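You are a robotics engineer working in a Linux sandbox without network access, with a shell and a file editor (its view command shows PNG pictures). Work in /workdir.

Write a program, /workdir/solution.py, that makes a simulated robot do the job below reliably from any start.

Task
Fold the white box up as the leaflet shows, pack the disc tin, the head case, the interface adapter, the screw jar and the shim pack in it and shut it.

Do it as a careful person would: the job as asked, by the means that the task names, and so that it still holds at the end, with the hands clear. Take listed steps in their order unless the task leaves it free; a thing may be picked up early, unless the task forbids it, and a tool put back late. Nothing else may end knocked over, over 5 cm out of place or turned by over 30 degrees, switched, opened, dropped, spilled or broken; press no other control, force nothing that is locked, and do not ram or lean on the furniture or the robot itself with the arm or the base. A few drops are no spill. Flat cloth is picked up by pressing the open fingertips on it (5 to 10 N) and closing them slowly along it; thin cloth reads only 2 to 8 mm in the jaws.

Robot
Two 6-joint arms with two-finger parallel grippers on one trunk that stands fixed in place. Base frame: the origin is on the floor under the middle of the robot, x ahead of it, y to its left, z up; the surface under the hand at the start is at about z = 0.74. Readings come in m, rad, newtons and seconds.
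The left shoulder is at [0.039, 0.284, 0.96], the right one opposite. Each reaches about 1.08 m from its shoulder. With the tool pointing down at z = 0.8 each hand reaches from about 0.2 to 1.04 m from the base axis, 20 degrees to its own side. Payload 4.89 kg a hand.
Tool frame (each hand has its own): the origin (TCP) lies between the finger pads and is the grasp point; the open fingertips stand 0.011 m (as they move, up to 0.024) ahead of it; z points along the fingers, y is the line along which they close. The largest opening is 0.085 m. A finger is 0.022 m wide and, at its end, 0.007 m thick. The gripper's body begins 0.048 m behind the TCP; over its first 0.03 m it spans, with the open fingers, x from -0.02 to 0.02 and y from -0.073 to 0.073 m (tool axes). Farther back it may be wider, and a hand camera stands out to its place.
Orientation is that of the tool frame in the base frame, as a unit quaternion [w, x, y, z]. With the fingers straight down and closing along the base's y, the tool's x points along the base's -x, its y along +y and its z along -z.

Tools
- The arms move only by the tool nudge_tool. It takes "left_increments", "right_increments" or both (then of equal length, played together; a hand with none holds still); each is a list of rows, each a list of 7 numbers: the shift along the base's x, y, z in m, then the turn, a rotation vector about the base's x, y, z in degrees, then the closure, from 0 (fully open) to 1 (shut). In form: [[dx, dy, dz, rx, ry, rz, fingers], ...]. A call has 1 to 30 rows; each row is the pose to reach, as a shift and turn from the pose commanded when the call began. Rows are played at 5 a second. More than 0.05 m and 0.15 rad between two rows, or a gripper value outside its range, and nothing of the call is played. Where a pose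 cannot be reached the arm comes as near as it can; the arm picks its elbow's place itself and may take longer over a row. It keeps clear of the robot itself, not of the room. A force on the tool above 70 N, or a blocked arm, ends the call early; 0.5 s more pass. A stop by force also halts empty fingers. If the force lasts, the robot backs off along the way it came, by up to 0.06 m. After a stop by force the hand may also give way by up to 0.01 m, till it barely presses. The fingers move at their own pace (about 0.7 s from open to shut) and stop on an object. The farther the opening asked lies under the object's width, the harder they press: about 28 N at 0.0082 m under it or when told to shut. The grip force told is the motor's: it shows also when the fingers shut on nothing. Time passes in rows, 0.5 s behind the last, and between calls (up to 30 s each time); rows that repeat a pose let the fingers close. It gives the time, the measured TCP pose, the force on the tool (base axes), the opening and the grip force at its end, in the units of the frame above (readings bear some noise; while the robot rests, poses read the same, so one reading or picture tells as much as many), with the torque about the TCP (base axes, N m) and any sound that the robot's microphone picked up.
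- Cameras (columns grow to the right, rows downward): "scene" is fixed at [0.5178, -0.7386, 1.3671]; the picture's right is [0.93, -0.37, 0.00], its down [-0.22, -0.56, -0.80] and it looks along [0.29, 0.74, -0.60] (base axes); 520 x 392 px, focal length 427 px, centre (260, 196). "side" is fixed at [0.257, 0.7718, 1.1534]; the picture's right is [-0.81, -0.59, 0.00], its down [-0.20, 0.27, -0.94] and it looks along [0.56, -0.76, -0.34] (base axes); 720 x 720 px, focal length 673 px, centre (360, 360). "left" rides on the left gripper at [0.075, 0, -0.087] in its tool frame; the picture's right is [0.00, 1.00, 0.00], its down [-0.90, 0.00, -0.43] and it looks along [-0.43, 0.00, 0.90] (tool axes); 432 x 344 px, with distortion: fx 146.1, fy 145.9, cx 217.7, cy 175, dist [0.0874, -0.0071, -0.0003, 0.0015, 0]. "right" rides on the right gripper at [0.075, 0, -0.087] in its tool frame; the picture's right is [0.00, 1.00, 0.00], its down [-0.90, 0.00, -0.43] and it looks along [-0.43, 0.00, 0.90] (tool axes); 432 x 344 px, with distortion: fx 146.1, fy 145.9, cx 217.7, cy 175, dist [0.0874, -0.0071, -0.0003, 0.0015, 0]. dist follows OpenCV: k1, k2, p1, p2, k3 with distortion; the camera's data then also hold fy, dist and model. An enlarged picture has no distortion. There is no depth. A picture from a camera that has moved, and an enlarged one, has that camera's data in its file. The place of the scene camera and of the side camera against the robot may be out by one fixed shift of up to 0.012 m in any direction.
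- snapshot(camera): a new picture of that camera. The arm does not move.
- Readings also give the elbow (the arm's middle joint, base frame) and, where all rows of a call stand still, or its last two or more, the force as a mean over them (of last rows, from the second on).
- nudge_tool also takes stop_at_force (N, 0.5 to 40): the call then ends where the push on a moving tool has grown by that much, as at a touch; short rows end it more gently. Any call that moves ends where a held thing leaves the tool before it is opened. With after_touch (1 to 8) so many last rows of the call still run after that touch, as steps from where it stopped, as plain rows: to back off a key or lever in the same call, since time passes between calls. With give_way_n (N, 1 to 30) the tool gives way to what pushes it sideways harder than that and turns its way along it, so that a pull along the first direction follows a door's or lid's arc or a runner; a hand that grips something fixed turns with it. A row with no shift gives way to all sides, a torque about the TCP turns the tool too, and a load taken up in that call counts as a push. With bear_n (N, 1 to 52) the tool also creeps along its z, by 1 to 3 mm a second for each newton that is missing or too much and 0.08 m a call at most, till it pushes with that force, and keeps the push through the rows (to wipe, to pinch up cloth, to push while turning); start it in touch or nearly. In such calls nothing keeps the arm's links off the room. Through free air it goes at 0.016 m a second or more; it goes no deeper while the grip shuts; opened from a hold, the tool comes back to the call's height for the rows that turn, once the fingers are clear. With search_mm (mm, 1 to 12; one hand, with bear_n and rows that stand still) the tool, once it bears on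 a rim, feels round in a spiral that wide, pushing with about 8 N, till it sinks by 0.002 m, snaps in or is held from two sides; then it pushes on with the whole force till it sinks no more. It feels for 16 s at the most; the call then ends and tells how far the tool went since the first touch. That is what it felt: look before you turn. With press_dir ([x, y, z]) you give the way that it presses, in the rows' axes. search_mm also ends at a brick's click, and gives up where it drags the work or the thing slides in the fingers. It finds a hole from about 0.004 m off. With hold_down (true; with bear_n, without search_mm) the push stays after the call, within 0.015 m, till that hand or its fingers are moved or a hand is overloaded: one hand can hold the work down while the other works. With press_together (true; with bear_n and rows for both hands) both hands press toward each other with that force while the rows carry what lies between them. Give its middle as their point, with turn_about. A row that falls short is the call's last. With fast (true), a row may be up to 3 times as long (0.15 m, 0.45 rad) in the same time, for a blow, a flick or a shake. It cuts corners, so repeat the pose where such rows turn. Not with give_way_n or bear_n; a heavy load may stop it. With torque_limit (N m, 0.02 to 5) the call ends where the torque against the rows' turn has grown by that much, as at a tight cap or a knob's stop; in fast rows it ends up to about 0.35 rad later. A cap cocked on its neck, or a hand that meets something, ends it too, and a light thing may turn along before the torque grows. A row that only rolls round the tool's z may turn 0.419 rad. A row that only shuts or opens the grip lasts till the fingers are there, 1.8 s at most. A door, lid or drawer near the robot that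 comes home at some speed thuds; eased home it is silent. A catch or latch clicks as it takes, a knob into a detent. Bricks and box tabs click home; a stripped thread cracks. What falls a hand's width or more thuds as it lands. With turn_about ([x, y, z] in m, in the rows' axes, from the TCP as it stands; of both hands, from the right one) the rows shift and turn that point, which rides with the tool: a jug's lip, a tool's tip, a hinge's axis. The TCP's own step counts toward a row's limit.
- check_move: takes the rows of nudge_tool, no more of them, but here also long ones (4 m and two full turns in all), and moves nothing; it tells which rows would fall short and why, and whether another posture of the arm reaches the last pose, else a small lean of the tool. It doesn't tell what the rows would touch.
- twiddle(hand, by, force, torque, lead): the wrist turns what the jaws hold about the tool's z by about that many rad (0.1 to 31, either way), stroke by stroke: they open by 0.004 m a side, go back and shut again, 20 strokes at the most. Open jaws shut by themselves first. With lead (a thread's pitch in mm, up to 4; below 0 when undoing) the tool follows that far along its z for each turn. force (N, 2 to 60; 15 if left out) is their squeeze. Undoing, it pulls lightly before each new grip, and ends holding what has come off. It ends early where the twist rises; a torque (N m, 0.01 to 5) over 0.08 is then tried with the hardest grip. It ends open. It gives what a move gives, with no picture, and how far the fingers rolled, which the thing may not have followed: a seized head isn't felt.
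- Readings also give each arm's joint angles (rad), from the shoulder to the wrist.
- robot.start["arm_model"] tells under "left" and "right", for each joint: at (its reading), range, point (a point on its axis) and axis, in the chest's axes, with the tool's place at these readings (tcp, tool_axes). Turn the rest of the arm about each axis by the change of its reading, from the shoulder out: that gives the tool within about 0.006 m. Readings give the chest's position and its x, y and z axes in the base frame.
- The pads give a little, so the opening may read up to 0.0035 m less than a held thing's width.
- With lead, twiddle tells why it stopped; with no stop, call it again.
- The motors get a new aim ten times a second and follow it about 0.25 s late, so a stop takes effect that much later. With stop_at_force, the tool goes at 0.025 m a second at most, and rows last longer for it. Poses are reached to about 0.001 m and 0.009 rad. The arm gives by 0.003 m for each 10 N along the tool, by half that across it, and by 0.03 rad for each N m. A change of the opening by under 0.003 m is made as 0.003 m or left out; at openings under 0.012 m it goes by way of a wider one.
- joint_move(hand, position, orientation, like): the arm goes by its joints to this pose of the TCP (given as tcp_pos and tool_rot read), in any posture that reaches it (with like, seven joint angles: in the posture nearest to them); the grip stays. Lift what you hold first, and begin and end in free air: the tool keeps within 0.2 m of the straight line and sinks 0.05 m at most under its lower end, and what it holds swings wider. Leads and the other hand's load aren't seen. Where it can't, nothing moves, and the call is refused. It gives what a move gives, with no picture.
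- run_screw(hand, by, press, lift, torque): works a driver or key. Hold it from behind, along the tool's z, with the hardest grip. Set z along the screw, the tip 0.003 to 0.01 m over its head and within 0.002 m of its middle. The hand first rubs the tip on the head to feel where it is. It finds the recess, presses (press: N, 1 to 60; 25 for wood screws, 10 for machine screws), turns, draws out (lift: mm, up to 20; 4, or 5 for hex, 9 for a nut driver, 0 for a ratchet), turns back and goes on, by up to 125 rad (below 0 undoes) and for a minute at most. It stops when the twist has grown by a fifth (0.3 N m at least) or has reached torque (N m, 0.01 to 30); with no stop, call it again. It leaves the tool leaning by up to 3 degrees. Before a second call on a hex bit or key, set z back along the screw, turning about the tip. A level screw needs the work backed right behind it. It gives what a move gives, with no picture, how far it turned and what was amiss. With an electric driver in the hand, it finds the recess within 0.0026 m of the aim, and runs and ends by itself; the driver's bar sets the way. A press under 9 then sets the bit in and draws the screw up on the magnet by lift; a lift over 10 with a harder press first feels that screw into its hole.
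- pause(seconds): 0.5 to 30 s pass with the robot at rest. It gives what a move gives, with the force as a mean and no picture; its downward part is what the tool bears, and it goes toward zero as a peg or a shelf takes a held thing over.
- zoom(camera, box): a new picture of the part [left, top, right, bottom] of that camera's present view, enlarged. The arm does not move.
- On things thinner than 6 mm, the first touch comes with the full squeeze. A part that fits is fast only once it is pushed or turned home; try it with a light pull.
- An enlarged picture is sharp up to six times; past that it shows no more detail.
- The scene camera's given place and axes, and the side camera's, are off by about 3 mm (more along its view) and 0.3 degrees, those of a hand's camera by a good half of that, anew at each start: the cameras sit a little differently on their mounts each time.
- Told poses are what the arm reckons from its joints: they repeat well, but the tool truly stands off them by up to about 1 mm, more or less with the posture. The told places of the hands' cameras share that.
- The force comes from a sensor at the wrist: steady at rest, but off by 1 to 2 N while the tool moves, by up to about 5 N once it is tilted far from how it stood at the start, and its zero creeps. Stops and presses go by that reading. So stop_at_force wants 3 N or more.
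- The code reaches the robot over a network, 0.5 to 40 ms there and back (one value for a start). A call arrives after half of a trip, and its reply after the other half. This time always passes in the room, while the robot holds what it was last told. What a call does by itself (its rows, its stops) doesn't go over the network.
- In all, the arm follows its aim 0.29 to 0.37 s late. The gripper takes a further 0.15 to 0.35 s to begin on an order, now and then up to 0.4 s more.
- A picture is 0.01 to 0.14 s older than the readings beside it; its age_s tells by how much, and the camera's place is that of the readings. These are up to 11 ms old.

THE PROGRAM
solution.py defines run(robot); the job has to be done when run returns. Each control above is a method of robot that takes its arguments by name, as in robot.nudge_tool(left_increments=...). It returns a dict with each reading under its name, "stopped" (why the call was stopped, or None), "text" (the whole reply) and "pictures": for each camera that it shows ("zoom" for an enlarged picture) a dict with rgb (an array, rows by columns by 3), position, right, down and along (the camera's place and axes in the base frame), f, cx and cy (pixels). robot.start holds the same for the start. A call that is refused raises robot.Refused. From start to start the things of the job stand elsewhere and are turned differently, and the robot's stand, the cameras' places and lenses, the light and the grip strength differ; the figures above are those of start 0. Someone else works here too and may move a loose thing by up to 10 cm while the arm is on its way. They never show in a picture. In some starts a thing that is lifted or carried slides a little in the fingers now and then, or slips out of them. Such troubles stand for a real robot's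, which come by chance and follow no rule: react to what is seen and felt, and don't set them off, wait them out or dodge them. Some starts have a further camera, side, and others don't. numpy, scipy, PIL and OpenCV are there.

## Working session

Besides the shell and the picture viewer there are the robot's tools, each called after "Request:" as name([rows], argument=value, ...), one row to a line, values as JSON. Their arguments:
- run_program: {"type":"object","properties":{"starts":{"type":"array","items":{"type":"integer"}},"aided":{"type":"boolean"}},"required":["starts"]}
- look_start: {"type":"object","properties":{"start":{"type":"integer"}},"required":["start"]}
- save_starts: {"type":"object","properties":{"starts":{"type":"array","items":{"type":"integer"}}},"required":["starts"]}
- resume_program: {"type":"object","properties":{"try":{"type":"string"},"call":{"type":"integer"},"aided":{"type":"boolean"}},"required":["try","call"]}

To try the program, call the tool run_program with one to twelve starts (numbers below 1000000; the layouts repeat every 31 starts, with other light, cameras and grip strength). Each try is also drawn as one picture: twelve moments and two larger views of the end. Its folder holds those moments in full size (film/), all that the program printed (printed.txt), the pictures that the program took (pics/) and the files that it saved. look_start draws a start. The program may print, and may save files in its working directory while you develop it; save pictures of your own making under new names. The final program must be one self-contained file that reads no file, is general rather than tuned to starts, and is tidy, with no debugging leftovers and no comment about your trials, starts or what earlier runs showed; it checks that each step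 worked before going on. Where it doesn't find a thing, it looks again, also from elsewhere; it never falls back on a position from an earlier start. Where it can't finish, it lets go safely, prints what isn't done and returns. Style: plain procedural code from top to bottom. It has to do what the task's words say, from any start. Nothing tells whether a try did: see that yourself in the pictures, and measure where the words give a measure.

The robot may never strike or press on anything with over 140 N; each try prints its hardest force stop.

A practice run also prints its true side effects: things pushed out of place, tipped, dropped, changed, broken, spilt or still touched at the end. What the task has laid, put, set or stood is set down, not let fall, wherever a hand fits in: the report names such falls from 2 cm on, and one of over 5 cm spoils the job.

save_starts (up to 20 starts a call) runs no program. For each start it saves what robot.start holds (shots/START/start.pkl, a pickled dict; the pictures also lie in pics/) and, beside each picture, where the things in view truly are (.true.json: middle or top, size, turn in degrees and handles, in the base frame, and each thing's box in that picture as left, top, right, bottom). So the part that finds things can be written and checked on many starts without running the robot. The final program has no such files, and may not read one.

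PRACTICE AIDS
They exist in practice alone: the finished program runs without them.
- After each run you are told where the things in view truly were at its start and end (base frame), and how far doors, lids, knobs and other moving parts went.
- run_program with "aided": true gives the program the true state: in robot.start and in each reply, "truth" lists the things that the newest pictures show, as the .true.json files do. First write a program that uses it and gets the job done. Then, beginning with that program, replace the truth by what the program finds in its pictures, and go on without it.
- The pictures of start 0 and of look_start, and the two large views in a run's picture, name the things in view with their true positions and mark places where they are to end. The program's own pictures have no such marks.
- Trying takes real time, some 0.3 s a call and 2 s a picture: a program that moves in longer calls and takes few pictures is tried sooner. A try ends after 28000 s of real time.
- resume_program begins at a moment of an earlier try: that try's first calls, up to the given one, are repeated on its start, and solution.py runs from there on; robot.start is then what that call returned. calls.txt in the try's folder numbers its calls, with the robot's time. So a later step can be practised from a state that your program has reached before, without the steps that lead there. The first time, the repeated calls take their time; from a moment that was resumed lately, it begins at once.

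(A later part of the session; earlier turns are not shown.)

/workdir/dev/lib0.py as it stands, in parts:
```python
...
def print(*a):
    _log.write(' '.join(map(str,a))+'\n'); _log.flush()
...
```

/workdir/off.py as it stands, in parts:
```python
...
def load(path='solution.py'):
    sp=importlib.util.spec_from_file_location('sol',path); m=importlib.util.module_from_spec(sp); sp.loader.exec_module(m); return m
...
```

View /workdir/o1.png

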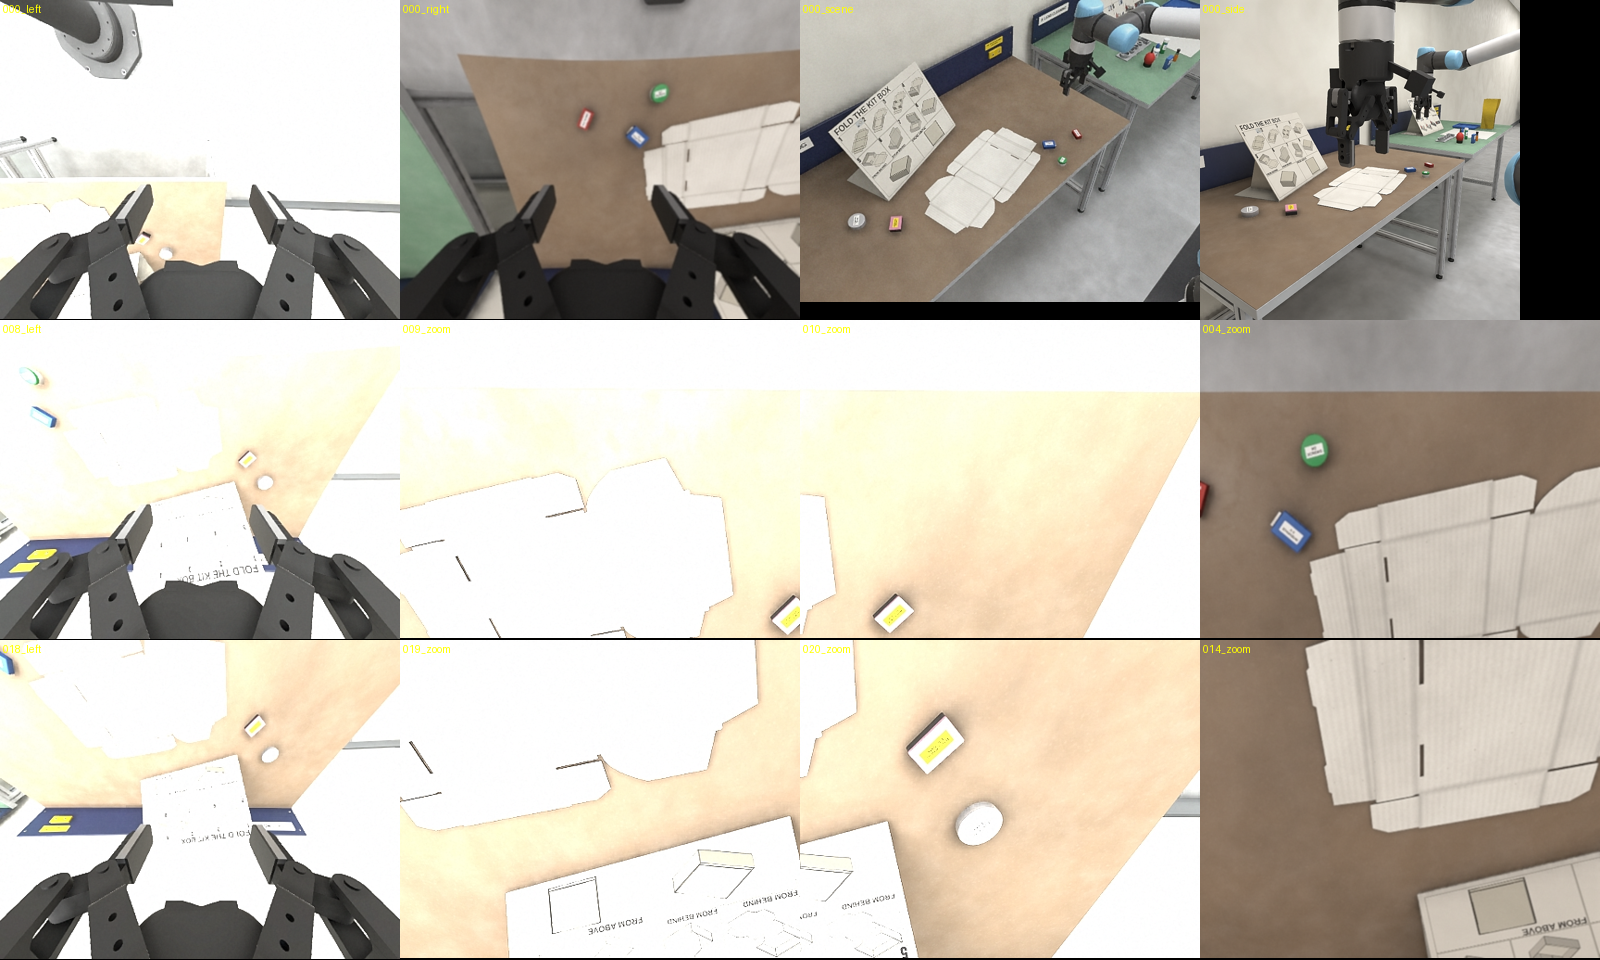

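```bash
cd /workdir && sed -n 1,330p solution.py
```

```text
"""Fold the white box, pack the five kit parts in it and shut it.

Lengths are in mm and angles in degrees. The work frame is the robot's base frame lifted to the
bench top, and mirrored where the blank lies the other way round, so that the box's front always
faces the hand F and its lid the hand B. The box frame has its origin in the middle of the box's
floor, y toward the lid and x away from the robot.
"""
import re
from types import SimpleNamespace

import cv2
import numpy as np
from scipy.optimize import least_squares
from scipy.spatial.transform import Rotation

F, B = -1, 1
X, Y, UP = np.eye(3)
DOWN = np.diag([-1.0, 1.0, -1.0])
BENCH_TOP = np.array([0, 0, 740.0])
SHOULDER = {hand: np.array([60, 420 * hand, 220.0]) for hand in (F, B)}
OPEN, SHUT = 85.0, 0.0

# In the tool's axes: the hand camera, the end of the shut fingers and the corners of that end.
LENS = np.array([75.0, 0, -87])
TIP = (0, 0, 24)
TIP_CORNERS = np.array([[x, y, z] for x in (-11.0, 11.0) for y, z in ((-6, 24), (6, 24), (-13, 18), (13, 18))])

# All that is known so far: the robot's last reply, the box's place, the parts' places and the map of the bench.
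S = SimpleNamespace()


class Failed(Exception):
    """A step that could not be done."""


def require(result, trouble):
    if not result:
        raise Failed(trouble)
    return result


# ---------------------------------------------------------------- geometry

def unit(v):
    return np.asarray(v, float) / np.linalg.norm(v)


def turn(axis, degrees):
    return Rotation.from_rotvec(np.radians(degrees) * axis).as_matrix()


def blend(R0, R1, share):
    return Rotation.from_rotvec(Rotation.from_matrix(R1 @ R0.T).as_rotvec() * share).as_matrix() @ R0


def angle_between(R0, R1):
    return np.degrees(Rotation.from_matrix(R1 @ R0.T).magnitude())


def heading(azimuth):
    return turn(UP, azimuth) @ X


def rise(u, degrees):
    """The level direction u, raised by an angle."""
    return u * np.cos(np.radians(degrees)) + UP * np.sin(np.radians(degrees))


def orient(z, x):
    z = unit(z)
    x = unit(x - z * (z @ x))
    return np.stack([x, np.cross(z, x), z], 1)


def lean(azimuth, tilt, camera=-1):
    """Tool with its wrist leaning toward an azimuth, the camera on its upper (1) or lower (-1) side."""
    u = heading(azimuth)
    return orient(-rise(u, 90 - tilt), camera * rise(u, 180 - tilt))


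def slant(azimuth, tilt, camera=1):
    """Like lean, but rolled so that the fingers' flat side lies along a crease that runs in y."""
    z = -rise(heading(azimuth), 90 - tilt)
    x = np.cross(z, Y)
    return orient(z, camera * x * np.sign(x[2]))


def upper_tip(R):
    return 11 * np.sign(R[2, 0]), 0, 24


def lower_tip(R):
    return -11 * np.sign(R[2, 0]), 0, 24


def tip_length(width):
    """How far the fingertips stand ahead of the TCP at an opening."""
    return np.sqrt(57 ** 2 - max(width / 2 - 6, 0) ** 2) - 33


def joints(hand, p, R):
    """The wrist's bend and roll for a pose, the arm's stretch (1 is straight) and the wrist's radius."""
    wrist = p - 242 * R[:, 2] - SHOULDER[hand]
    radius = np.hypot(*wrist[:2])
    u = heading(np.degrees(np.arctan2(wrist[1], wrist[0]) + hand * np.arcsin(min(1, 134 / radius))))
    link = unit(np.cross(R[:, 2], np.cross(UP, u)))
    end = wrist - 100 * link
    roll = np.degrees(np.arctan2(np.cross(link, R[:, 0]) @ R[:, 2], -link @ R[:, 0]))
    return roll, np.hypot(end @ u, end[2]) / 817, radius


def reachable(hand, p, R, limit=0.985):
    roll, stretch, radius = joints(hand, p, R)
    return abs(roll) < 168 and stretch < limit and radius > 305


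def within_reach(hand, p, R):
    """The pose, leaned about the fingertips toward the shoulder if the arm is too short for it."""
    tip = p + R @ TIP
    axis = unit(np.cross(R[:, 2], tip - SHOULDER[hand]))
    for angle in np.arange(0, 30, 0.25):
        leaned = turn(axis, angle) @ R
        if joints(hand, tip - leaned @ TIP, leaned)[1] < 0.996:
            break
    return tip - leaned @ TIP, leaned


# ---------------------------------------------------------------- readings and moves

def side(hand):
    return 'left' if hand * S.mirror[1] > 0 else 'right'


def pose(hand):
    w, x, y, z = S.reply[side(hand) + '_tool_rot']
    R = Rotation.from_quat([x, y, z, w]).as_matrix() * np.outer(S.mirror, S.mirror)
    return 1000 * S.mirror * S.reply[side(hand) + '_tcp_pos'] - BENCH_TOP, R


def force(hand):
    """The force on the tool, in the box's axes."""
    return S.axes.T @ (S.mirror * S.reply[side(hand) + '_ft_force'])


def opening(hand):
    return 1000 * S.reply[side(hand) + '_opening']


def set_box(x, y, yaw):
    S.box = np.array([x, y, yaw])
    S.origin, S.axes = np.array([x, y, 0.0]), turn(UP, yaw)


def spot(*P):
    """A point of the box frame in the work frame."""
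    return S.origin + S.axes @ P


def at(P, R, point=TIP, width=None):
    """The waypoint that puts a point of the tool on P; P and R are in the box frame."""
    return spot(*(P - R @ point)), S.axes @ R, width


def shifted(hand, shift, width=None):
    return pose(hand)[0] + S.axes @ shift, None, width


def jaws(width):
    return None, None, width


def rows_for(paths, step):
    """Cut the hands' waypoints (position, orientation, opening; None keeps one) into rows of equal number."""
    last = {hand: (*pose(hand), S.width[side(hand)]) for hand in paths}
    rows = {hand: [] for hand in paths}
    for points in zip(*paths.values()):
        goal = {hand: [old if new is None else new for old, new in zip(last[hand], point)]
                for hand, point in zip(paths, points)}
        goal = {hand: (*within_reach(hand, p, R), width) for hand, (p, R, width) in goal.items()}
        count = max(max(np.linalg.norm(goal[hand][0] - last[hand][0]) / step,
                        angle_between(last[hand][1], goal[hand][1]) / 8.3, 1) for hand in paths)
        for hand, (p, R, width) in goal.items():
            for t in np.linspace(0, 1, int(np.ceil(count)) + 1)[1:]:
                rows[hand].append((last[hand][0] + t * (p - last[hand][0]), blend(last[hand][1], R, t), width))
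        last = goal
    return rows


def increment(base, row):
    shift = S.mirror * (row[0] - base[0]) / 1000
    rotation = Rotation.from_matrix(row[1] @ base[1].T * np.outer(S.mirror, S.mirror)).as_rotvec()
    return [float(v) for v in (*shift, *np.degrees(rotation), np.clip(1 - row[2] / OPEN, 0, 1))]


def play(paths, step=45, carrying=False, **options):
    """Move the hands through their waypoints, `step` mm a row. Returns why it was stopped, or None."""
    rows = rows_for(paths, step)
    base = {hand: pose(hand) for hand in paths}
    hitches = 0
    while any(rows.values()):
        count = min(30, *map(len, rows.values()))
        while any(angle_between(base[hand][1], row[1]) > 165 for hand in rows for row in rows[hand][:count]):
            count -= 1
        increments = {side(hand) + '_increments': [increment(base[hand], row) for row in rows[hand][:count]]
                      for hand in rows}
        S.reply = S.robot.nudge_tool(**increments, **options)
        stopped, text = S.reply['stopped'], S.reply['text']
        S.clicks += sum(line.count('click') for line in text.split('\n') if line.startswith('heard'))
        last_row = re.search(r'(?:stopped in|as far as the arm can:) row (\d+)', text)
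        if last_row:
            count = np.clip(int(last_row.group(1)) - bool(stopped), 1, count)
        for hand in rows:
            base[hand], S.width[side(hand)] = rows[hand][count - 1], rows[hand][count - 1][2]
            del rows[hand][:count]
        if stopped and (carrying or 'held thing left' not in stopped):
            return stopped
        if stopped or last_row:
            hitches += 1
            if hitches > 10:
                return 'the arm does not get there'
            rows, base = rows_for(rows, step + 1), {hand: pose(hand) for hand in paths}
    return None


def wait(seconds):
    S.reply = S.robot.pause(seconds=seconds)


def flight(hand, p, R, width=None, height=230):
    """Waypoints to a pose by way of a safe height, rolling the wrist within its range."""
    p0, R0 = pose(hand)
    high0, high = (q + UP * max(0, height - q[2]) for q in (p0, p))
    roll = joints(hand, high, R)[0] - joints(hand, high0, R0)[0]
    halfway = blend(R0 @ turn(UP, -roll / 2), R @ turn(UP, roll / 2), 0.5)
    return [(high0, R0, None), ((high0 + high) / 2, halfway, width), (high, R, width), (p, R, width)]


def park(*hands):
    """Take hands out of the way, unless they are there already."""
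    places = {hand: np.array([560, 400 * hand, 260.0]) for hand in hands}
    paths = {hand: flight(hand, p, DOWN) for hand, p in places.items() if np.linalg.norm(pose(hand)[0] - p) > 10}
    if paths:
        play(paths)


# ---------------------------------------------------------------- pictures

def as_view(hand, data):
    """A picture of a hand's camera: its colours, and the camera's data in the work frame."""
    rgb = np.asarray(data['rgb'], np.float32)
    logs = np.log(cv2.GaussianBlur(rgb, (0, 0), 1.0) + 8)
    light = (rgb.mean(2) / 255) ** 2.2
    view = SimpleNamespace(
        side=side(hand), tool=pose(hand)[1], size=np.array(rgb.shape[1::-1]),
        planes=np.dstack([logs[..., 0] - logs[..., 1], logs[..., 2] - logs[..., 1], light]),
        told_place=1000 * S.mirror * data['position'] - BENCH_TOP,
        told_axes=S.mirror * [data['right'], data['down'], data['along']],
        focal=np.array([data['f'], data.get('fy', data['f'])]), centre=np.array([data['cx'], data['cy']]),
        dist=data.get('dist', np.zeros(5)))
    apply_mount(view)
    return view


def apply_mount(view):
    """Correct a view's camera by what is known of its shift (mm) and twist (mrad) on the hand."""
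    shift, twist = S.mount[view.side].reshape(2, 3) @ view.tool.T
    view.place = view.told_place + shift
    view.axes = view.told_axes @ Rotation.from_rotvec(twist / 1000).as_matrix().T


def project(view, P):
    d = (P - view.place) @ view.axes.T
    x, y = d[..., 0] / np.maximum(d[..., 2], 1), d[..., 1] / np.maximum(d[..., 2], 1)
    k1, k2, p1, p2, _ = view.dist
    r2 = np.minimum(x * x + y * y, 6)
    k = 1 + k1 * r2 + k2 * r2 ** 2
    return view.centre + view.focal * np.stack([x * k + 2 * p1 * x * y + p2 * (r2 + 2 * x * x),
                                                y * k + 2 * p2 * x * y + p1 * (r2 + 2 * y * y)], -1)


def sample(view, P):
    """Redness, blueness (both against the bench's) and brightness at points; NaN where they are out of sight."""
    pixels = project(view, P).reshape(-1, P.shape[-2], 2).astype(np.float32) - 0.5
    values = cv2.remap(view.planes, pixels[..., 0], pixels[..., 1], cv2.INTER_LINEAR,
                       borderValue=(np.nan,) * 3).reshape(P.shape)
    ray = (P - view.place) @ view.tool
    values[ray[..., 0] < -0.55 * ray[..., 2]] = np.nan
    return values - [*S.bench_colour[view.side], 0]


def look(hand, spots, radius):
    """Enlarged pictures of the squares around some spots."""
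    wait(0.5)
    whole = as_view(hand, S.robot.snapshot(camera=side(hand))['pictures'][side(hand)])
    views = []
    for spot in spots:
        pixels = project(whole, spot + radius * np.array([X + Y, X - Y, Y - X, -X - Y]))
        low, high = np.clip(pixels.min(0), 0, whole.size), np.clip(pixels.max(0), 0, whole.size)
        if min(high - low) > 16:
            reply = S.robot.zoom(camera=side(hand), box=[int(v) for v in (*low, *high)])
            views.append(as_view(hand, reply['pictures']['zoom']))
    return views


def grid(x0, x1, y0, y1, cell, z):
    xs, ys = np.meshgrid(np.arange(x0, x1, cell), np.arange(y0, y1, cell), indexing='ij')
    return np.dstack([xs, ys, np.full(xs.shape, z)]).astype(float)


def is_bench(colours):
    return np.hypot(colours[..., 0], colours[..., 1]) < 0.085


def is_grey(colours):
    return np.hypot(colours[..., 0] + 0.13, colours[..., 1] - 0.135) < 0.095


def disc(radius):
    return cv2.getStructuringElement(cv2.MORPH_ELLIPSE, (2 * int(radius) + 1,) * 2)


def clearance(taken, cell):
    """Each cell's distance from the nearest taken one."""
    return cell * cv2.distanceTransform((~taken).astype(np.uint8), cv2.DIST_L2, 5)


def trace(view, points, normals, reach):
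    """Where something pale ends near each point, along its normal. Returns which were found, and where."""
    offsets = np.arange(-reach - 2, reach + 2.01, 0.25)
    across = np.cross(normals, UP)[:, None, None] * np.linspace(-2, 2, 5)[:, None, None]
```

```bash
cd /workdir && grep -v '#D$' src/d_fold.py
```

```text
# ---------------------------------------------------------------- helpers for folding

HOLD_POSE = {F: lean(-90, 20), B: lean(90, 20)}
OVER_FRONT_WALL = lean(-90, 36)
CREEP_S = 7  # seconds for which a crease is held bent, so that it springs back less
COVER = 5.5  # place on the inner wall at which the pads cover its crease


def view_from_above(hand, y, spots=(-70, 70), roll=0, height=320):
    """Pictures across the box at some y, from above that place."""
    play({hand: flight(hand, *at((-10, y, height), turn(UP, roll) @ DOWN, LENS))})
    return look(hand, [spot(x, y, 0) for x in spots], 125)


def calibrate():
    """Look at the flat blank with each wrist rolled three ways, to learn how the cameras sit on the hands."""
    views = []
    for hand, y in ((F, -80), (B, 200)):
        park(-hand)
        for roll in (80, -80, 0):
            views += view_from_above(hand, y, roll=roll)
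    return fit_box(views, FRONT_EDGES + SIDE_EDGES + LID_EDGES, calibrate=True)


def relocate(hand, y, edges, height=3):
    """Find the box anew by some of its edges. Returns the views, or None if it does not show there."""
    before = S.box
    for shift in (0, 25 * hand):
        views = view_from_above(hand, y + shift)
        for reach in (10, 25):
            if fit_box(views, edges, reach, height):
                return views
            set_box(*before)
    return None


def look_at_lid():
    return require(relocate(B, 170, LID_EDGES), 'the box was lost from sight')


def look_at_front():
    return require(relocate(F, -130, FRONT_EDGES + LID_EDGES), 'the box was lost from sight')


def look_into_box():
    park(B)
    return require(relocate(F, -25, OPEN_RIM, 50), 'the box was lost from sight')


def hold(hand, P, R=None):
    """Press the box's floor on the bench with shut fingers, and keep pressing."""
    R = HOLD_POSE[hand] if R is None else R
    play({hand: [at(P + z * UP, R, lower_tip(R), SHUT) for z in (70, 22)]})
    play({hand: [at(P + UP, R, lower_tip(R))]}, step=6)
    play({hand: [jaws(None)] * 4}, bear_n=25, hold_down=True, press_dir=[0, 0, -1])
    require(force(hand)[2] > 12, 'the box could not be held down')


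def front(degrees):
    return rise(-Y, degrees)


def back(degrees):
    return rise(Y, degrees)


def on_lid(wall, lid, along, inward=0, x=0):
    """A point of the lid, with the back wall and the lid raised to these angles from the bench."""
    return np.array([x, 76.5, 1.5]) + 48 * back(wall) + along * back(lid) + inward * back(lid + 90)


def pushing(P, R, direction):
    """The waypoint at which shut fingertips, pushing in a direction, touch a panel at P."""
    P = P - direction * (max(TIP_CORNERS @ R.T @ direction) - 24 * R[:, 2] @ direction)
    P[2] = max(P[2], 5 + 24 * R[2, 2] - min(TIP_CORNERS @ R[2]))
    return at(P, R, width=SHUT)


def finger_at(P, R, width, which):
    """The waypoint that puts the inner edge of one fingertip (-1 or 1 along the tool's y) on P."""
    return at(P, R, (0, which * width / 2, tip_length(width)), width)


# ---------------------------------------------------------------- leaflet step 2: the side walls

def side_arc(outward, R, angles):
    """Shut fingertips that swing a side wall through some angles."""
    points = []
    for angle in angles:
        n = rise(outward, angle + 90)
        stand_off = 1.5 + max(TIP_CORNERS @ R.T @ n) - R @ upper_tip(R) @ n
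        points.append(at(86.5 * outward + [0, 30, 1.5] + 36 * rise(outward, angle) - stand_off * n, R, upper_tip(R)))
    return points


def crease_side(outward, R, start):
    """Fold a side wall far over and keep it there, so that it springs back to about upright."""
    play({B: side_arc(outward, R, np.linspace(start, 152, int((152 - start) / 8) + 2))}, step=10)
    wait(CREEP_S)
    play({B: side_arc(outward, R, np.linspace(146, 60, 7)) + [at(130 * outward + [0, 30, 100], R, upper_tip(R))]})


def fold_far_side():
    """Tip the blank up by its overhang, so that a finger gets under the far side."""
    R, tipper = slant(55, 53), HOLD_POSE[F]
    play({F: flight(F, *at([-105, 0, 90], tipper, lower_tip(tipper), SHUT)),
          B: flight(B, *at([138, 30, 110], R, upper_tip(R), SHUT))})
    play({F: [at([-105, 0, 12], tipper, lower_tip(tipper))], B: [at([138, 30, 60], R, upper_tip(R))]})
    play({F: [at([-105, 0, -12], tipper, lower_tip(tipper))]}, step=5)
    play({B: [at([136, 30, 25], R, upper_tip(R)), at([118, 30, 20], R, upper_tip(R))]}, step=15)
    play({F: [at([-105, 0, 20], tipper, lower_tip(tipper))]}, step=8)
    hold(F, np.array([10, -40, 3]))
    set_box(*(S.box + [-3.5, 0, 0.7]))
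    crease_side(X, R, 35)


def fold_near_side():
    R = slant(140, 48, -1)
    play({B: flight(B, *at([-145, 30, 70], R, upper_tip(R), SHUT)) + [at([-145, 30, -16], R, upper_tip(R))]})
    crease_side(-X, R, -22)


def side_stands(views, sx):
    return shows_brown(views, (94 * sx, 45, 48), (94 * sx, 70, 48), 10)


def fold_sides():
    for _ in range(3):
        prepare()
        if calibrate():
            fold_far_side()
            views = relocate(B, 170, LID_EDGES)
            if views and side_stands(views, 1):
                break
    else:
        raise Failed('the far side wall did not fold up')
    for _ in range(2):
        fold_near_side()
        if side_stands(look_at_lid(), -1):
            return
    raise Failed('the near side wall did not fold up')


# ---------------------------------------------------------------- leaflet step 3: the ears

def fold_ear(hand, sx, over, seconds):
    """Push the ear at the hand's end of a side wall round, low down, where the wall does not give way."""
    start, up_wall, inward = slant(hand * (90 - 45 * sx), 35, sx), rise(sx * X, 82), rise(sx * X, 172)

    def way(angle, lift=0):
        a = np.radians(angle)
        along, n = hand * Y * np.cos(a) + inward * np.sin(a), inward * np.cos(a) - hand * Y * np.sin(a)
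        P = np.array([sx * 86.5, hand * 73.2, 1.5 + lift]) + 10 * up_wall + 40 * along - 1.5 * n
        return pushing(P, blend(start, DOWN, np.clip((angle - 20) / 70, 0, 1)), n)

    play({hand: flight(hand, *way(-35, 75), height=100) + [way(-35)]})
    play({hand: [way(angle) for angle in np.r_[-20:50:10, 52:over:12, over]]}, step=12)
    wait(seconds)
    play({hand: [way(angle) for angle in (125, 100, 75, 55)] + [way(55, 70)]}, step=30)


def fold_ears(hand, over, seconds):
    left = [-hand, hand]
    for _ in range(2):
        for sx in left:
            fold_ear(hand, sx, over, seconds)
        views = look_at_lid() if hand == B else look_at_front()
        left = [sx for sx in left if not shows_brown(views, (52 * sx, 73 * hand, 46), (76 * sx, 73 * hand, 46), 11)]
        if not left:
            return
    raise Failed('an ear did not fold in')


def hold_with_back_hand():
    P = np.array([20, 48, 3])
    play({B: flight(B, *at(P + 100 * UP, HOLD_POSE[B], width=SHUT), height=130)})
    hold(B, P)


def change_holder():
    """Let B hold the box, to free F for the front."""
    hold_with_back_hand()
    play({F: [shifted(F, 80 * UP)]})
    look_at_front()


# ---------------------------------------------------------------- leaflet steps 4 and 5: the double front wall

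def strip_way(wall, curl, reach=26, out=0, width=None):
    """The jaws on the inner wall, from the overhanging side, with the front wall raised and the rest curled over."""
    along, n = front(wall + curl), front(wall + curl + 90)
    crease = np.array([-65 - out, -76.7, 1.5]) + 48 * front(wall) + 6.8 * front(wall + curl - min(13, curl / 6))
    R = orient(X - 0.36 * along - 0.47 * max(0, 1 - (wall + curl) / 56) * n, -along)
    return at(crease + reach * along, R, width=width)


def strip_path(*corners, width=None):
    """Waypoints through corners of (wall, curl) or (wall, curl, reach)."""
    return [strip_way(*point, width=width) for a, b in zip(corners, corners[1:])
            for point in np.linspace(a, b, int(max(abs(np.subtract(b, a))) / 7.5) + 2)[1:]]


def grip_strip():
    play({F: [jaws(SHUT)] * 4})
    require(0.8 < opening(F) < 8, 'the front wall could not be gripped')


def crease_front_wall():
    """Take the front strip where it overhangs, raise the wall and curl the inner wall over it.

    Either of the two creases at the wall's top may take the whole bend, so the jaws cover the inner one at first.
    """
    p, R, width = strip_way(0, 0, out=40, width=27)
    play({F: [at([-100, -160, 200], DOWN, width=width), (p + 70 * UP, R, None), (p, R, None), strip_way(0, 0)]})
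    play({F: strip_path((0, 0), (50, 0))
          + strip_path((50, 0, 26), (92, 0, 26), (70, 0, 26), (56, 0, COVER), width=13)}, step=12)
    grip_strip()
    play({F: strip_path((56, 0, COVER), (62, 68, COVER), (60, 50, COVER))}, step=12)
    play({F: [jaws(13)] * 2 + strip_path((60, 50, COVER), (60, 50, 26))}, step=12)
    grip_strip()
    play({F: strip_path((60, 50), (45, 78), (20, 112), (8, 140))}, step=12)
    wait(5)
    play({F: strip_path((8, 140), (30, 88)) + [jaws(30)] * 3 + [strip_way(30, 88, out=55)]}, step=20)


def close_front_wall():
    """Raise the front wall with one finger and roll the inner wall down behind it with the other.

    A front wall that is pushed past upright wedges between the side walls, so it is kept a little short of that.
    Where the inner wall lands on an ear, the fingers back off and roll it again.
    """
    def way(y, z, tilt, width):
        return finger_at([0, y, z], turn(X, tilt) @ DOWN, width, -1)

    def vee(curl, short):
        inner = (np.array([0, -76.7, 49.5]) + 6.8 * front(90 + min(curl, 90))
                 + np.interp(curl, [100, 125, 140], [23, 28, 38]) * front(90 + curl)
                 + np.interp(curl, [64, 90, 120, 135], [-1.5, 2.5, 2.5, 0]) * front(180 + curl))
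        outer = np.array([0, -76.7 - np.interp(curl, [118, 135], [short, 0]),
                          np.interp(curl, [64, 90, 120, 140], [34, 31, 28, 19])])
        span = inner - outer
        return way(*outer[1:], np.degrees(np.arctan2(span[2], span[1])), np.linalg.norm(span))

    def raising(wall):
        _, y, z = np.array([0, -76.7, 1.5]) + 33 * front(wall) - 0.5 * front(wall + 90)
        return way(y, z, np.interp(wall, [54, 87], [40, 52]), OPEN)

    play({F: [shifted(F, 80 * UP, OPEN), way(-150, 60, 40, OPEN), way(-135, 14, 40, OPEN)]})
    play({F: [raising(wall) for wall in (30, 42, 54, 64, 72, 80, 84)]
          + [way(-80.5, 34, 52, width) for width in range(80, 54, -5)]}, step=8)
    for short in (3.5, 5, 2, 3.5, 6.5, 2):
        play({F: [way(-79 - short, 34, 52, width) for width in (50, 45)] + [vee(60, short)]}, step=8)
        curl = 60
        while curl < 118 and force(F)[2] < 16:
            play({F: [vee(curl + more, short) for more in (7, 14, 20)]}, step=6)
            curl += 20
        if force(F)[2] < 16:
            break
        play({F: [vee(angle, short + 2) for angle in range(curl - 10, 59, -10)]}, step=8)
    else:
        raise Failed('the inner wall jammed')
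    for curls in ((124, 129), (133, 137, 140)):
        play({F: [vee(curl, short) for curl in curls]}, step=6)
    play({F: [way(-78.5, z, 0, 33) for z in (15, 10, 5.5)]}, step=6)
    play({B: [shifted(B, 30 * Y + 90 * UP)]})
    for widths in ((29, 26), (22, 19), (16, 13), (10, 6)):
        play({F: [way(min(-78.5, -73.3 - width / 2), np.interp(width, [10, 28], [8.5, 5.5]), 0, width)
                  for width in widths]}, step=6)
    play({F: [jaws(SHUT)] * 3})


def pinch_front_wall():
    """Keep pinching while the creases give way. If the grip is too weak, hold the box and pull as well."""
    for _ in range(5):
        if opening(F) > 11:
            wait(2)
    if opening(F) > 11:
        hold_with_back_hand()
        for _ in range(4):
            if opening(F) > 11:
                play({F: [shifted(F, -2 * Y)] * 8})
        play({B: [shifted(B, 30 * Y + 90 * UP)]})
    pinched = 6 < opening(F) < 21
    play({F: [jaws(34 if pinched else OPEN)] * 3 + [shifted(F, 22 * Y + 10 * UP, OPEN)] * 3
          + [shifted(F, 22 * Y + 90 * UP), shifted(F, 130 * UP - 100 * Y)]})
    require(pinched, 'the inner wall did not roll over')


def lock_tabs():
    """Squeeze the foot of the double wall between both hands till its two tabs click into their slots."""
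    inner, outer = lean(90, 15), lean(-90, 35)

    def both(x, y_inner, y_outer, lift=0):
        return {B: [at([x, y_inner, 11 + lift], inner, upper_tip(inner), SHUT)],
                F: [at([x, y_outer, 15 + lift], outer, upper_tip(outer), SHUT)]}

    for x in (0, 30, -30):
        if S.clicks >= 2:
            break
        look_at_lid()
        play({hand: flight(hand, *points[0], height=130) for hand, points in both(x, -20, -100, 70).items()})
        play(both(x, -20, -92))
        play(both(x, -54, -81), step=10)
        idle = force(B)[1] - force(F)[1]
        for step in range(8):
            play(both(x, -60 - 3 * step, min(-79 + 1.3 * step, -73)), step=2)
            if force(B)[1] - force(F)[1] - idle > (40 if S.clicks >= 2 else 66):
                break
        play(both(x, -50, -92))
        play(both(x, -40, -120, 90))
    require(S.clicks, 'the tabs did not click into their slots')


def press_tabs_home():
    look_at_lid()
    play({F: flight(F, *at([0, -73.3, 62], DOWN, width=SHUT), height=130)})
    play({F: [at([0, -73.3, 52], DOWN)]}, step=3)
    play({F: [jaws(None)] * 12}, bear_n=20, press_dir=[0, 0, -1])
    height = pose(F)[0][2] - TIP[2]
    play({F: [shifted(F, 40 * UP)]})
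    require(45 < height < 54, 'the front wall does not stand as it should')


# ---------------------------------------------------------------- leaflet steps 6 and 7: back wall, lid, flap, wings

LID_REST = 51, 100  # angles from the bench to which the creased back wall and lid spring back


def lid_way(lid, out=0):
    """Shut fingertips under the lid when it is raised to an angle; they come from its overhanging wing."""
    R = lean(np.interp(lid, [30, 100], [112, 90]), np.interp(lid, [55, 100, 170], [60, 58, 25]))
    P = on_lid(min(lid - np.clip(lid / 3, 0, 8), 90), lid, np.interp(lid, [0, 40, 120], [108, 100, 125]),
               -np.interp(lid, [0, 30, 100], [29, 14, 10]), np.interp(lid, [85, 115], [-100, 0]))
    return at(P + out * np.array([-0.8, 0.6, 0]), R, width=SHUT)


def get_under_lid():
    p, R, _ = lid_way(-2, 42)
    play({B: [(p + 140 * UP, R, SHUT), (p, R, None), lid_way(-1)]})


def hold_over_front_wall():
    P = np.array([0, -14, 3])
    play({F: flight(F, *at(P + 90 * UP, OVER_FRONT_WALL, width=SHUT), height=130)})
    hold(F, P, OVER_FRONT_WALL)


def leave_over_front_wall():
    p, R = pose(F)
    play({F: [(p - 100 * R[:, 2], None, None), at([0, -190, 130], OVER_FRONT_WALL)]})


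def tuck_flap(lid_pose):
    """B lowers the lid; F turns the flap in so that it passes behind the front wall. Returns whether it did."""
    R = lean(-90, 50)

    def finger(y, z=70):
        return at([0, y, z], R, upper_tip(R), SHUT)

    play({F: [finger(-130, 100), finger(-85)]})
    play({B: [lid_pose(lid) for lid in (154, 158, 161)]}, step=12)
    play({F: [finger(-63.5)]}, step=6)
    blocked = play({B: [lid_pose(166.5)]}, step=5, stop_at_force=15)
    play({F: [finger(-90, 75), finger(-160, 130)]})
    return not blocked


def raise_back_wall():
    get_under_lid()
    play({B: [lid_way(lid) for lid in range(4, 89, 4)]}, step=20)
    play({B: [lid_way(lid) for lid in range(80, 19, -10)] + [lid_way(20, 60)]}, step=30)


def crease_flap():
    """Take the flap from above, bend it up, and press it flat on the lid with the bench behind it."""
    def way(lid, flap, out=0, width=None):
        return at(on_lid(lid, lid, 143.1) + (22 + out) * back(lid + flap), orient(-back(lid + flap), -X), width=width)

    def press(flap, width, lift=0):
        P = on_lid(0, 0, 143.1) + np.interp(flap, [108, 150], [24, 31]) * back(flap) - 1.5 * back(flap + 90)
        P[2] = max(P[2], 6.5)
        tilt = min(18, np.degrees(np.arcsin((P[2] - 6.5) / 70)))
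        return finger_at(P + lift * UP, turn(X, tilt) @ DOWN, width, 1)

    play({B: [shifted(B, 80 * (Y + UP), OPEN), way(32, 0, 60), way(32, 0)]})
    play({B: [way(32, 0, width=SHUT)] * 3})
    require(0.8 < opening(B) < 8, 'the flap could not be gripped')
    play({B: [way(np.interp(flap, [0, 90], [32, 0.3]), flap) for flap in np.linspace(0, 108, 19)]}, step=15)
    play({B: [press(108, width) for width in range(10, 65, 6)]})
    play({B: [press(flap, 64) for flap in range(112, 167, 6)]})
    wait(CREEP_S)
    play({B: [press(flap, 64) for flap in range(156, 99, -14)] + [press(100, 64, 110)]})
    require(shows_brown(view_from_above(B, 200, [0]), (-30, 292, 0), (30, 292, 0), 2), 'the flap did not stay bent')


def crease_lid():
    """Swing the lid down on the box once, so that back wall and lid stay up afterwards."""
    get_under_lid()
    play({B: [lid_way(lid) for lid in (*range(4, 123, 4), 122)]}, step=20)
    leave_over_front_wall()
    play({B: [lid_way(lid) for lid in range(126, 155, 4)]}, step=20)
    if tuck_flap(lambda lid: lid_way(lid + 2)):
        play({B: [lid_way(lid) for lid in range(170, 179, 2)]}, step=20)
    wait(CREEP_S)
    clear = lid_way(100)[0] + S.axes @ [0, 120, -20]
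    play({B: [lid_way(lid) for lid in range(164, 99, -8)] + [(clear, None, None)]}, step=20)
    views = view_from_above(B, 200, [0])
    require(shows_brown(views, (-30, 150, 0), (30, 150, 0), 2), 'the lid did not stay up')


def crease_wing(sx):
    """Take a wing loosely from above and turn it in."""
    def way(angle, width=None, lift=0):
        along = sx * X * np.cos(np.radians(angle)) + back(LID_REST[1] + 90) * np.sin(np.radians(angle))
        P = on_lid(*LID_REST, 98 + lift, 0, sx * 82.2) + 31 * along
        return at(P, orient(-back(LID_REST[1]), -sx * along), width=width)

    play({B: flight(B, *way(0, 60, 80), height=270) + [way(0)]})
    play({B: [way(0, width=SHUT)] * 3})
    require(0.8 < opening(B) < 8, 'a wing could not be gripped')
    play({B: [way(0, 8.5)] * 3 + [way(angle) for angle in np.linspace(0, 84, 11)]})
    wait(3)
    play({B: [way(angle) for angle in np.linspace(84, 48, 5)] + [way(48, 21)] * 2 + [way(48, None, 80)]})


def fold_box():
    fold_sides()
    fold_ears(B, 168, 5)
    change_holder()
    fold_ears(F, 152, 3)
    S.clicks = 0
    crease_front_wall()
    close_front_wall()
    pinch_front_wall()
    lock_tabs()
    press_tabs_home()
    hold_over_front_wall()
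    raise_back_wall()
    crease_flap()
    crease_lid()
    look_into_box()
    hold_over_front_wall()
    for sx in (-1, 1):
        crease_wing(sx)
    park(B)
    leave_over_front_wall()
    S.folded = True
```

```bash
cd /workdir && cmp solution.py solution_067.py && echo "solution.py is the tested file"; grep -nE '#D|show\(|log\(|open\(|truth|pickle' solution.py | grep -v 'np.log'; ls runs/068_start12410; head -5 runs/068_start12410/calls.txt | cut -c1-250; for d in runs/067_start* runs/068_start*; do echo "$d calls=$(wc -l < $d/calls.txt) left=$(grep -ci 'held thing' $d/calls.txt) thud=$(grep -ci 'thud' $d/calls.txt) pics=$(ls $d/pics/*.png | wc -l)"; done
```

```text
solution.py is the tested file
calls.txt
film
film.png
pics
printed.txt
solution.py
1 2.3 s nudge_tool
2 3.3 s pause
3 3.3 s snapshot
4 3.3 s zoom
5 3.4 s zoom
runs/067_start10854 calls=453 left=0 thud=0 pics=133
runs/068_start12401 calls=442 left=0 thud=0 pics=131
runs/068_start12403 calls=464 left=0 thud=0 pics=139
runs/068_start12405 calls=461 left=0 thud=0 pics=148
runs/068_start12408 calls=451 left=0 thud=0 pics=135
runs/068_start12410 calls=489 left=0 thud=0 pics=141
runs/068_start12412 calls=445 left=0 thud=0 pics=131
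runs/068_start12414 calls=457 left=0 thud=0 pics=133
runs/068_start12418 calls=450 left=0 thud=0 pics=133
runs/068_start12421 calls=463 left=0 thud=0 pics=133
runs/068_start12424 calls=480 left=0 thud=0 pics=150
runs/068_start12426 calls=468 left=0 thud=0 pics=139
runs/068_start12429 calls=505 left=0 thud=0 pics=159
```

```bash
cd /workdir && python3 - <<'E'
import glob,os,json
from PIL import Image, ImageDraw
for s in (12429,12424,12405,12410,12403,12426):
    d=f'runs/068_start{s}'
    t={int(l.split()[0]):float(l.split()[1]) for l in open(d+'/calls.txt') if l[0].isdigit()}
    out=[]
    for f in sorted(glob.glob(d+'/pics/*_left.json')+glob.glob(d+'/pics/*_right.json')):
        n=int(os.path.basename(f)[:3]); j=json.load(open(f))
        if n and (t[n]<150 or t[n]>470): out.append('%d%s@%ds(%.2f,%.2f,%.2f)'%(n,os.path.basename(f)[4],t[n],*j['position']))
    print(s,' '.join(out),'\n')
E
```

```text
Traceback (most recent call last):
  File "<stdin>", line 9, in <module>
KeyError: 508
```

View /workdir/runs/068_start12429/film.png

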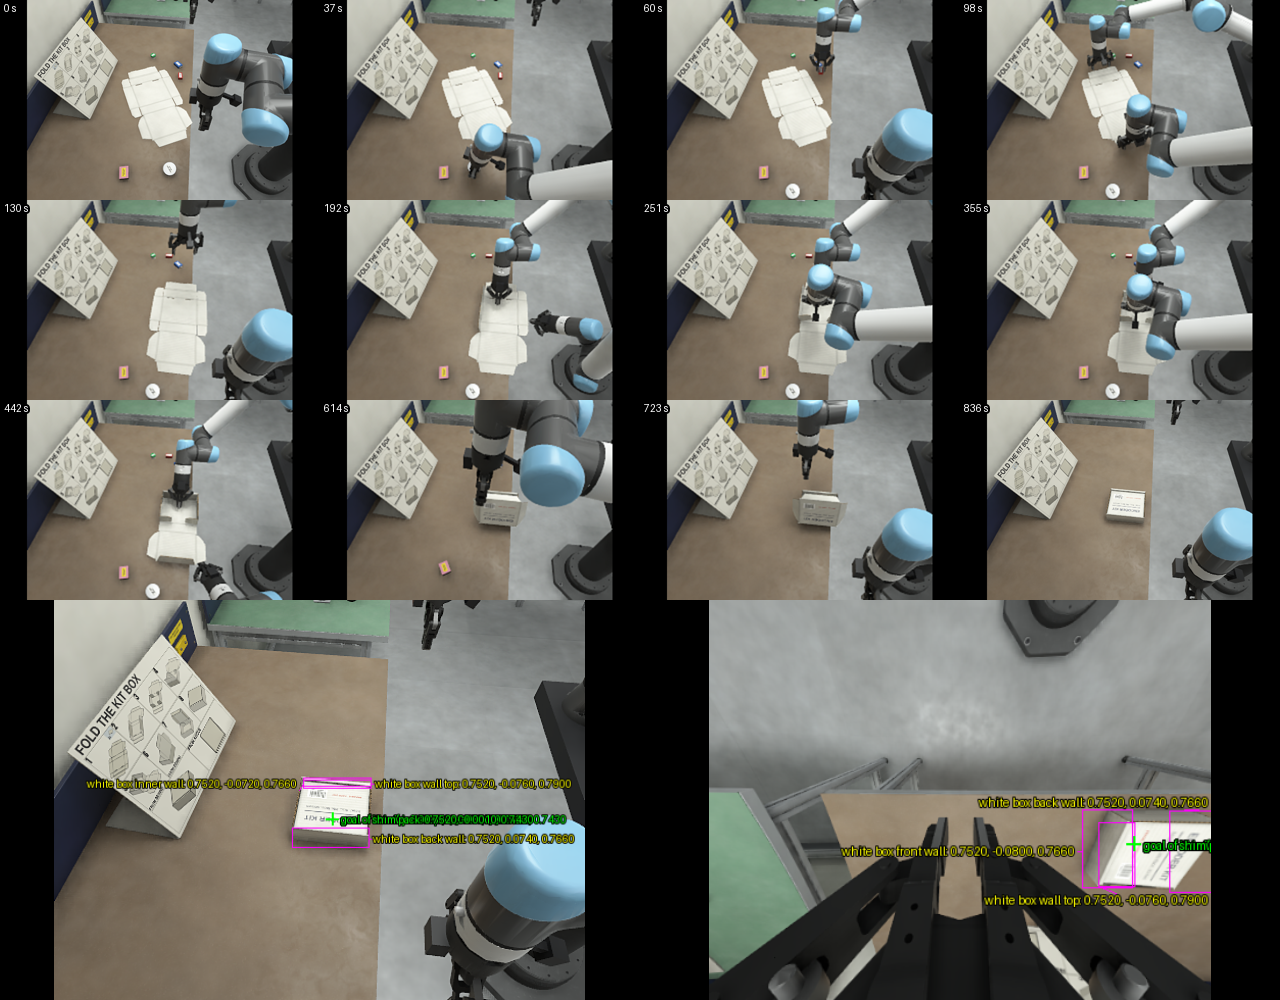

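```bash
cd /workdir && python3 - <<'E'
import glob,os,json
for d in sorted(glob.glob('runs/068_start*')):
    fs=sorted(glob.glob(d+'/pics/*_left.json')+glob.glob(d+'/pics/*_right.json'))
    seq=[]
    for f in fs[2:]:
        b=os.path.basename(f); j=json.load(open(f)); x,y,z=j['position']
        k='S' if z>1.19 else 'b' if z>1.03 else 'p'
        seq.append(b[:3]+b[4]+k)
    print(d[-5:],' '.join(seq),'\n')
E
```

```text
12401 003rS 007lS 013rS 017lS 024lp 041rp 056rS 060lS 066rS 070lS 076rp 079lp 097rS 101lS 106rS 111lS 118rb 124rb 129rb 136lb 142lb 147lb 166lb 177lb 193lb 204rb 219rb 261lb 286lb 305lb 310rb 334lp 350rb 357lp 373rb 378rp 392rb 397rp 410rb 416rp 429rb 434rb 438rb 444rb 454rb 479lb 487lb 

12403 003rS 007lS 013rS 017lS 024lp 039lp 049lb 054lp 070rp 085rS 089lS 094rS 099lS 105rp 108lp 125rS 129lS 134rS 138lS 145rb 151rb 156rb 163lb 168lb 174lb 193lb 204lb 219lb 230rb 245rb 280lb 305lb 323lb 329rb 353lp 369rb 375lb 379lp 395rb 400rp 414rb 419rp 433rb 438rp 451rb 457rb 461rb 466rb 476rb 501lb 509lb 

12405 003rS 007lS 013rS 017lS 024lp 039rS 044lS 049rS 053lS 059rp 062lp 078rS 082lS 087rS 092lS 099rb 105rb 111rb 118lb 124lb 129lb 150lb 161lb 177lb 188rb 204rb 239lb 265lb 284lb 289rb 313lp 329rb 335lp 352rb 357rp 371rb 376rp 389rb 395rp 406rb 411rS 415lS 420rS 424lS 431rb 435rp 448rb 453rb 457rb 463rb 473rb 498lb 506lb 

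12408 003rS 007lS 013rS 017lS 024lp 041rp 056rS 060lS 065rS 070lS 076rp 079lp 097rS 101lS 106rS 111lS 118rb 124rb 129rb 136lb 142lb 147lb 166lb 177lb 193lb 204rb 219rb 258lb 284lb 303lb 308rb 332lp 348rb 354lp 369rb 375rp 388rb 393rp 402rb 406rp 420rb 425rp 438rb 444rb 448rb 453rb 463rb 488lb 497lb 

12410 003rS 007lS 013rS 017lS 024lp 039lp 055lp 063lb 068lp 085rp 100rS 104lS 109rS 114lS 120rp 123lp 139rS 144lS 149rS 153lS 160rb 166rb 171rb 178lb 183lb 189lb 207lb 218lb 233lb 244rb 259rb 304lb 329lb 348lb 353rb 377lp 393rb 399lp 415rb 421lb 425lp 441rb 446rp 461rb 466rp 480rb 485rb 489rb 494rb 504rb 529lb 537lb 

12412 003rS 008lS 013rS 018lS 025lp 040lp 055rS 059lS 064rS 069lS 075rp 078lp 094rS 098lS 103rS 108lS 115rb 121rb 126rb 133lb 139lb 144lb 163lb 174lb 190lb 201rb 216rb 262lb 288lb 306lb 312rb 336lp 352rb 358lp 374rb 379rp 394rb 399rp 413rb 418rp 432rb 437rb 441rb 446rb 456rb 481lb 490lb 

12414 003rS 007lS 013rS 017lS 024lp 041rp 057rp 072rS 077lS 082rS 086lS 092rp 095lp 113rS 117lS 122rS 127lS 134rb 140rb 145rb 152lb 157lb 163lb 182lb 193lb 208lb 219rb 234rb 279lb 304lb 323lb 328rb 352lp 368rb 374lp 390rb 395rp 409rb 414rp 428rb 433rp 447rb 452rb 456rb 461rb 471rb 496lb 505lb 

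12418 003rS 007lS 013rS 017lS 024lp 039lp 055rS 059lS 064rS 069lS 075rp 078lp 094rS 098lS 103rS 108lS 115rb 121rb 126rb 133lb 139lb 144lb 163lb 174lb 190lb 201rb 216rb 256lb 282lb 301lb 306rb 330lp 346rb 352lp 368rb 373rp 387rb 392rp 406rb 411rp 424rp 437rb 442rb 446rb 451rb 462rb 487lb 495lb 

12421 003rS 007lS 013rS 017lS 024lp 040lp 056rp 072rS 076lS 082rS 086lS 092rp 095lp 113rS 117lS 122rS 126lS 133rb 139rb 144rb 151lb 157lb 162lb 181lb 192lb 207lb 218rb 233rb 284lb 310lb 328lb 334rb 358lp 374rb 380lp 396rb 401rp 415rb 420rp 433rb 438rp 452rb 457rb 461rb 466rb 477rb 502lb 510lb 

12424 003rS 007lS 013rS 017lS 024lp 041rp 056rS 061lS 066rS 070lS 076rp 079lp 097rS 101lS 106rS 111lS 118rb 124rb 129rb 136lb 142lb 147lb 166lb 177lb 193lb 204rb 219rb 260lb 285lb 304lb 309rb 333lp 349rb 355lp 371rb 377rp 388rb 393rS 397lS 402rS 406lS 413rb 417rp 430rb 436rp 449rb 454rp 468rb 473rb 477rb 482rb 493rb 518lb 526lb 

12426 003rS 007lS 013rS 017lS 024lp 040lp 056rp 067rp 071rp 087rS 091lS 097rS 101lS 107rp 110lp 127rS 131lS 136rS 140lS 147rb 153rb 158rb 165lb 171lb 176lb 195lb 206lb 221lb 232rb 247rb 286lb 312lb 330lb 336rb 360lp 376rb 382lp 398rb 403rp 417rb 422rb 426rp 440rb 445rp 458rb 464rb 468rb 473rb 483rb 508lb 516lb 

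12429 003rS 007lS 013rS 017lS 024lp 034lb 039lp 055rp 071rS 075lS 081rS 085lS 091rp 094lp 112rS 116lS 121rS 125lS 132rb 138rb 143rb 150lb 156lb 161lb 180lb 191lb 206lb 217rb 232rb 276lb 301lb 320lb 325rb 349lb 353lp 369rb 376lp 389rb 394rS 399lS 404rS 408lS 414lb 418lp 433rb 438rb 443rp 457rb 462rp 476rb 481rp 494rb 499rb 503rb 508rb 519rb 544lb 552lb 
```

```bash
cd /workdir && python3 - <<'E'
import glob
from PIL import Image, ImageDraw
sets={12405:(395,406,431,435),12424:(377,388,413,417),12429:(376,389,414,418),12408:(393,402,406,420),12410:(55,63,68,421)}
W,H=300,240
S=Image.new('RGB',(4*W,len(sets)*H))
for r,(s,ns) in enumerate(sets.items()):
    for c,n in enumerate(ns):
        f=glob.glob(f'runs/068_start{s}/pics/{n+1:03d}_zoom.png')[0]
        im=Image.open(f).convert('RGB'); im.thumbnail((W,H)); ImageDraw.Draw(im).text((3,3),f'{s} {n}',fill=(255,0,0)); S.paste(im,(c*W,r*H))
S.save('o2.png')
E
```

```text
(no output)
```

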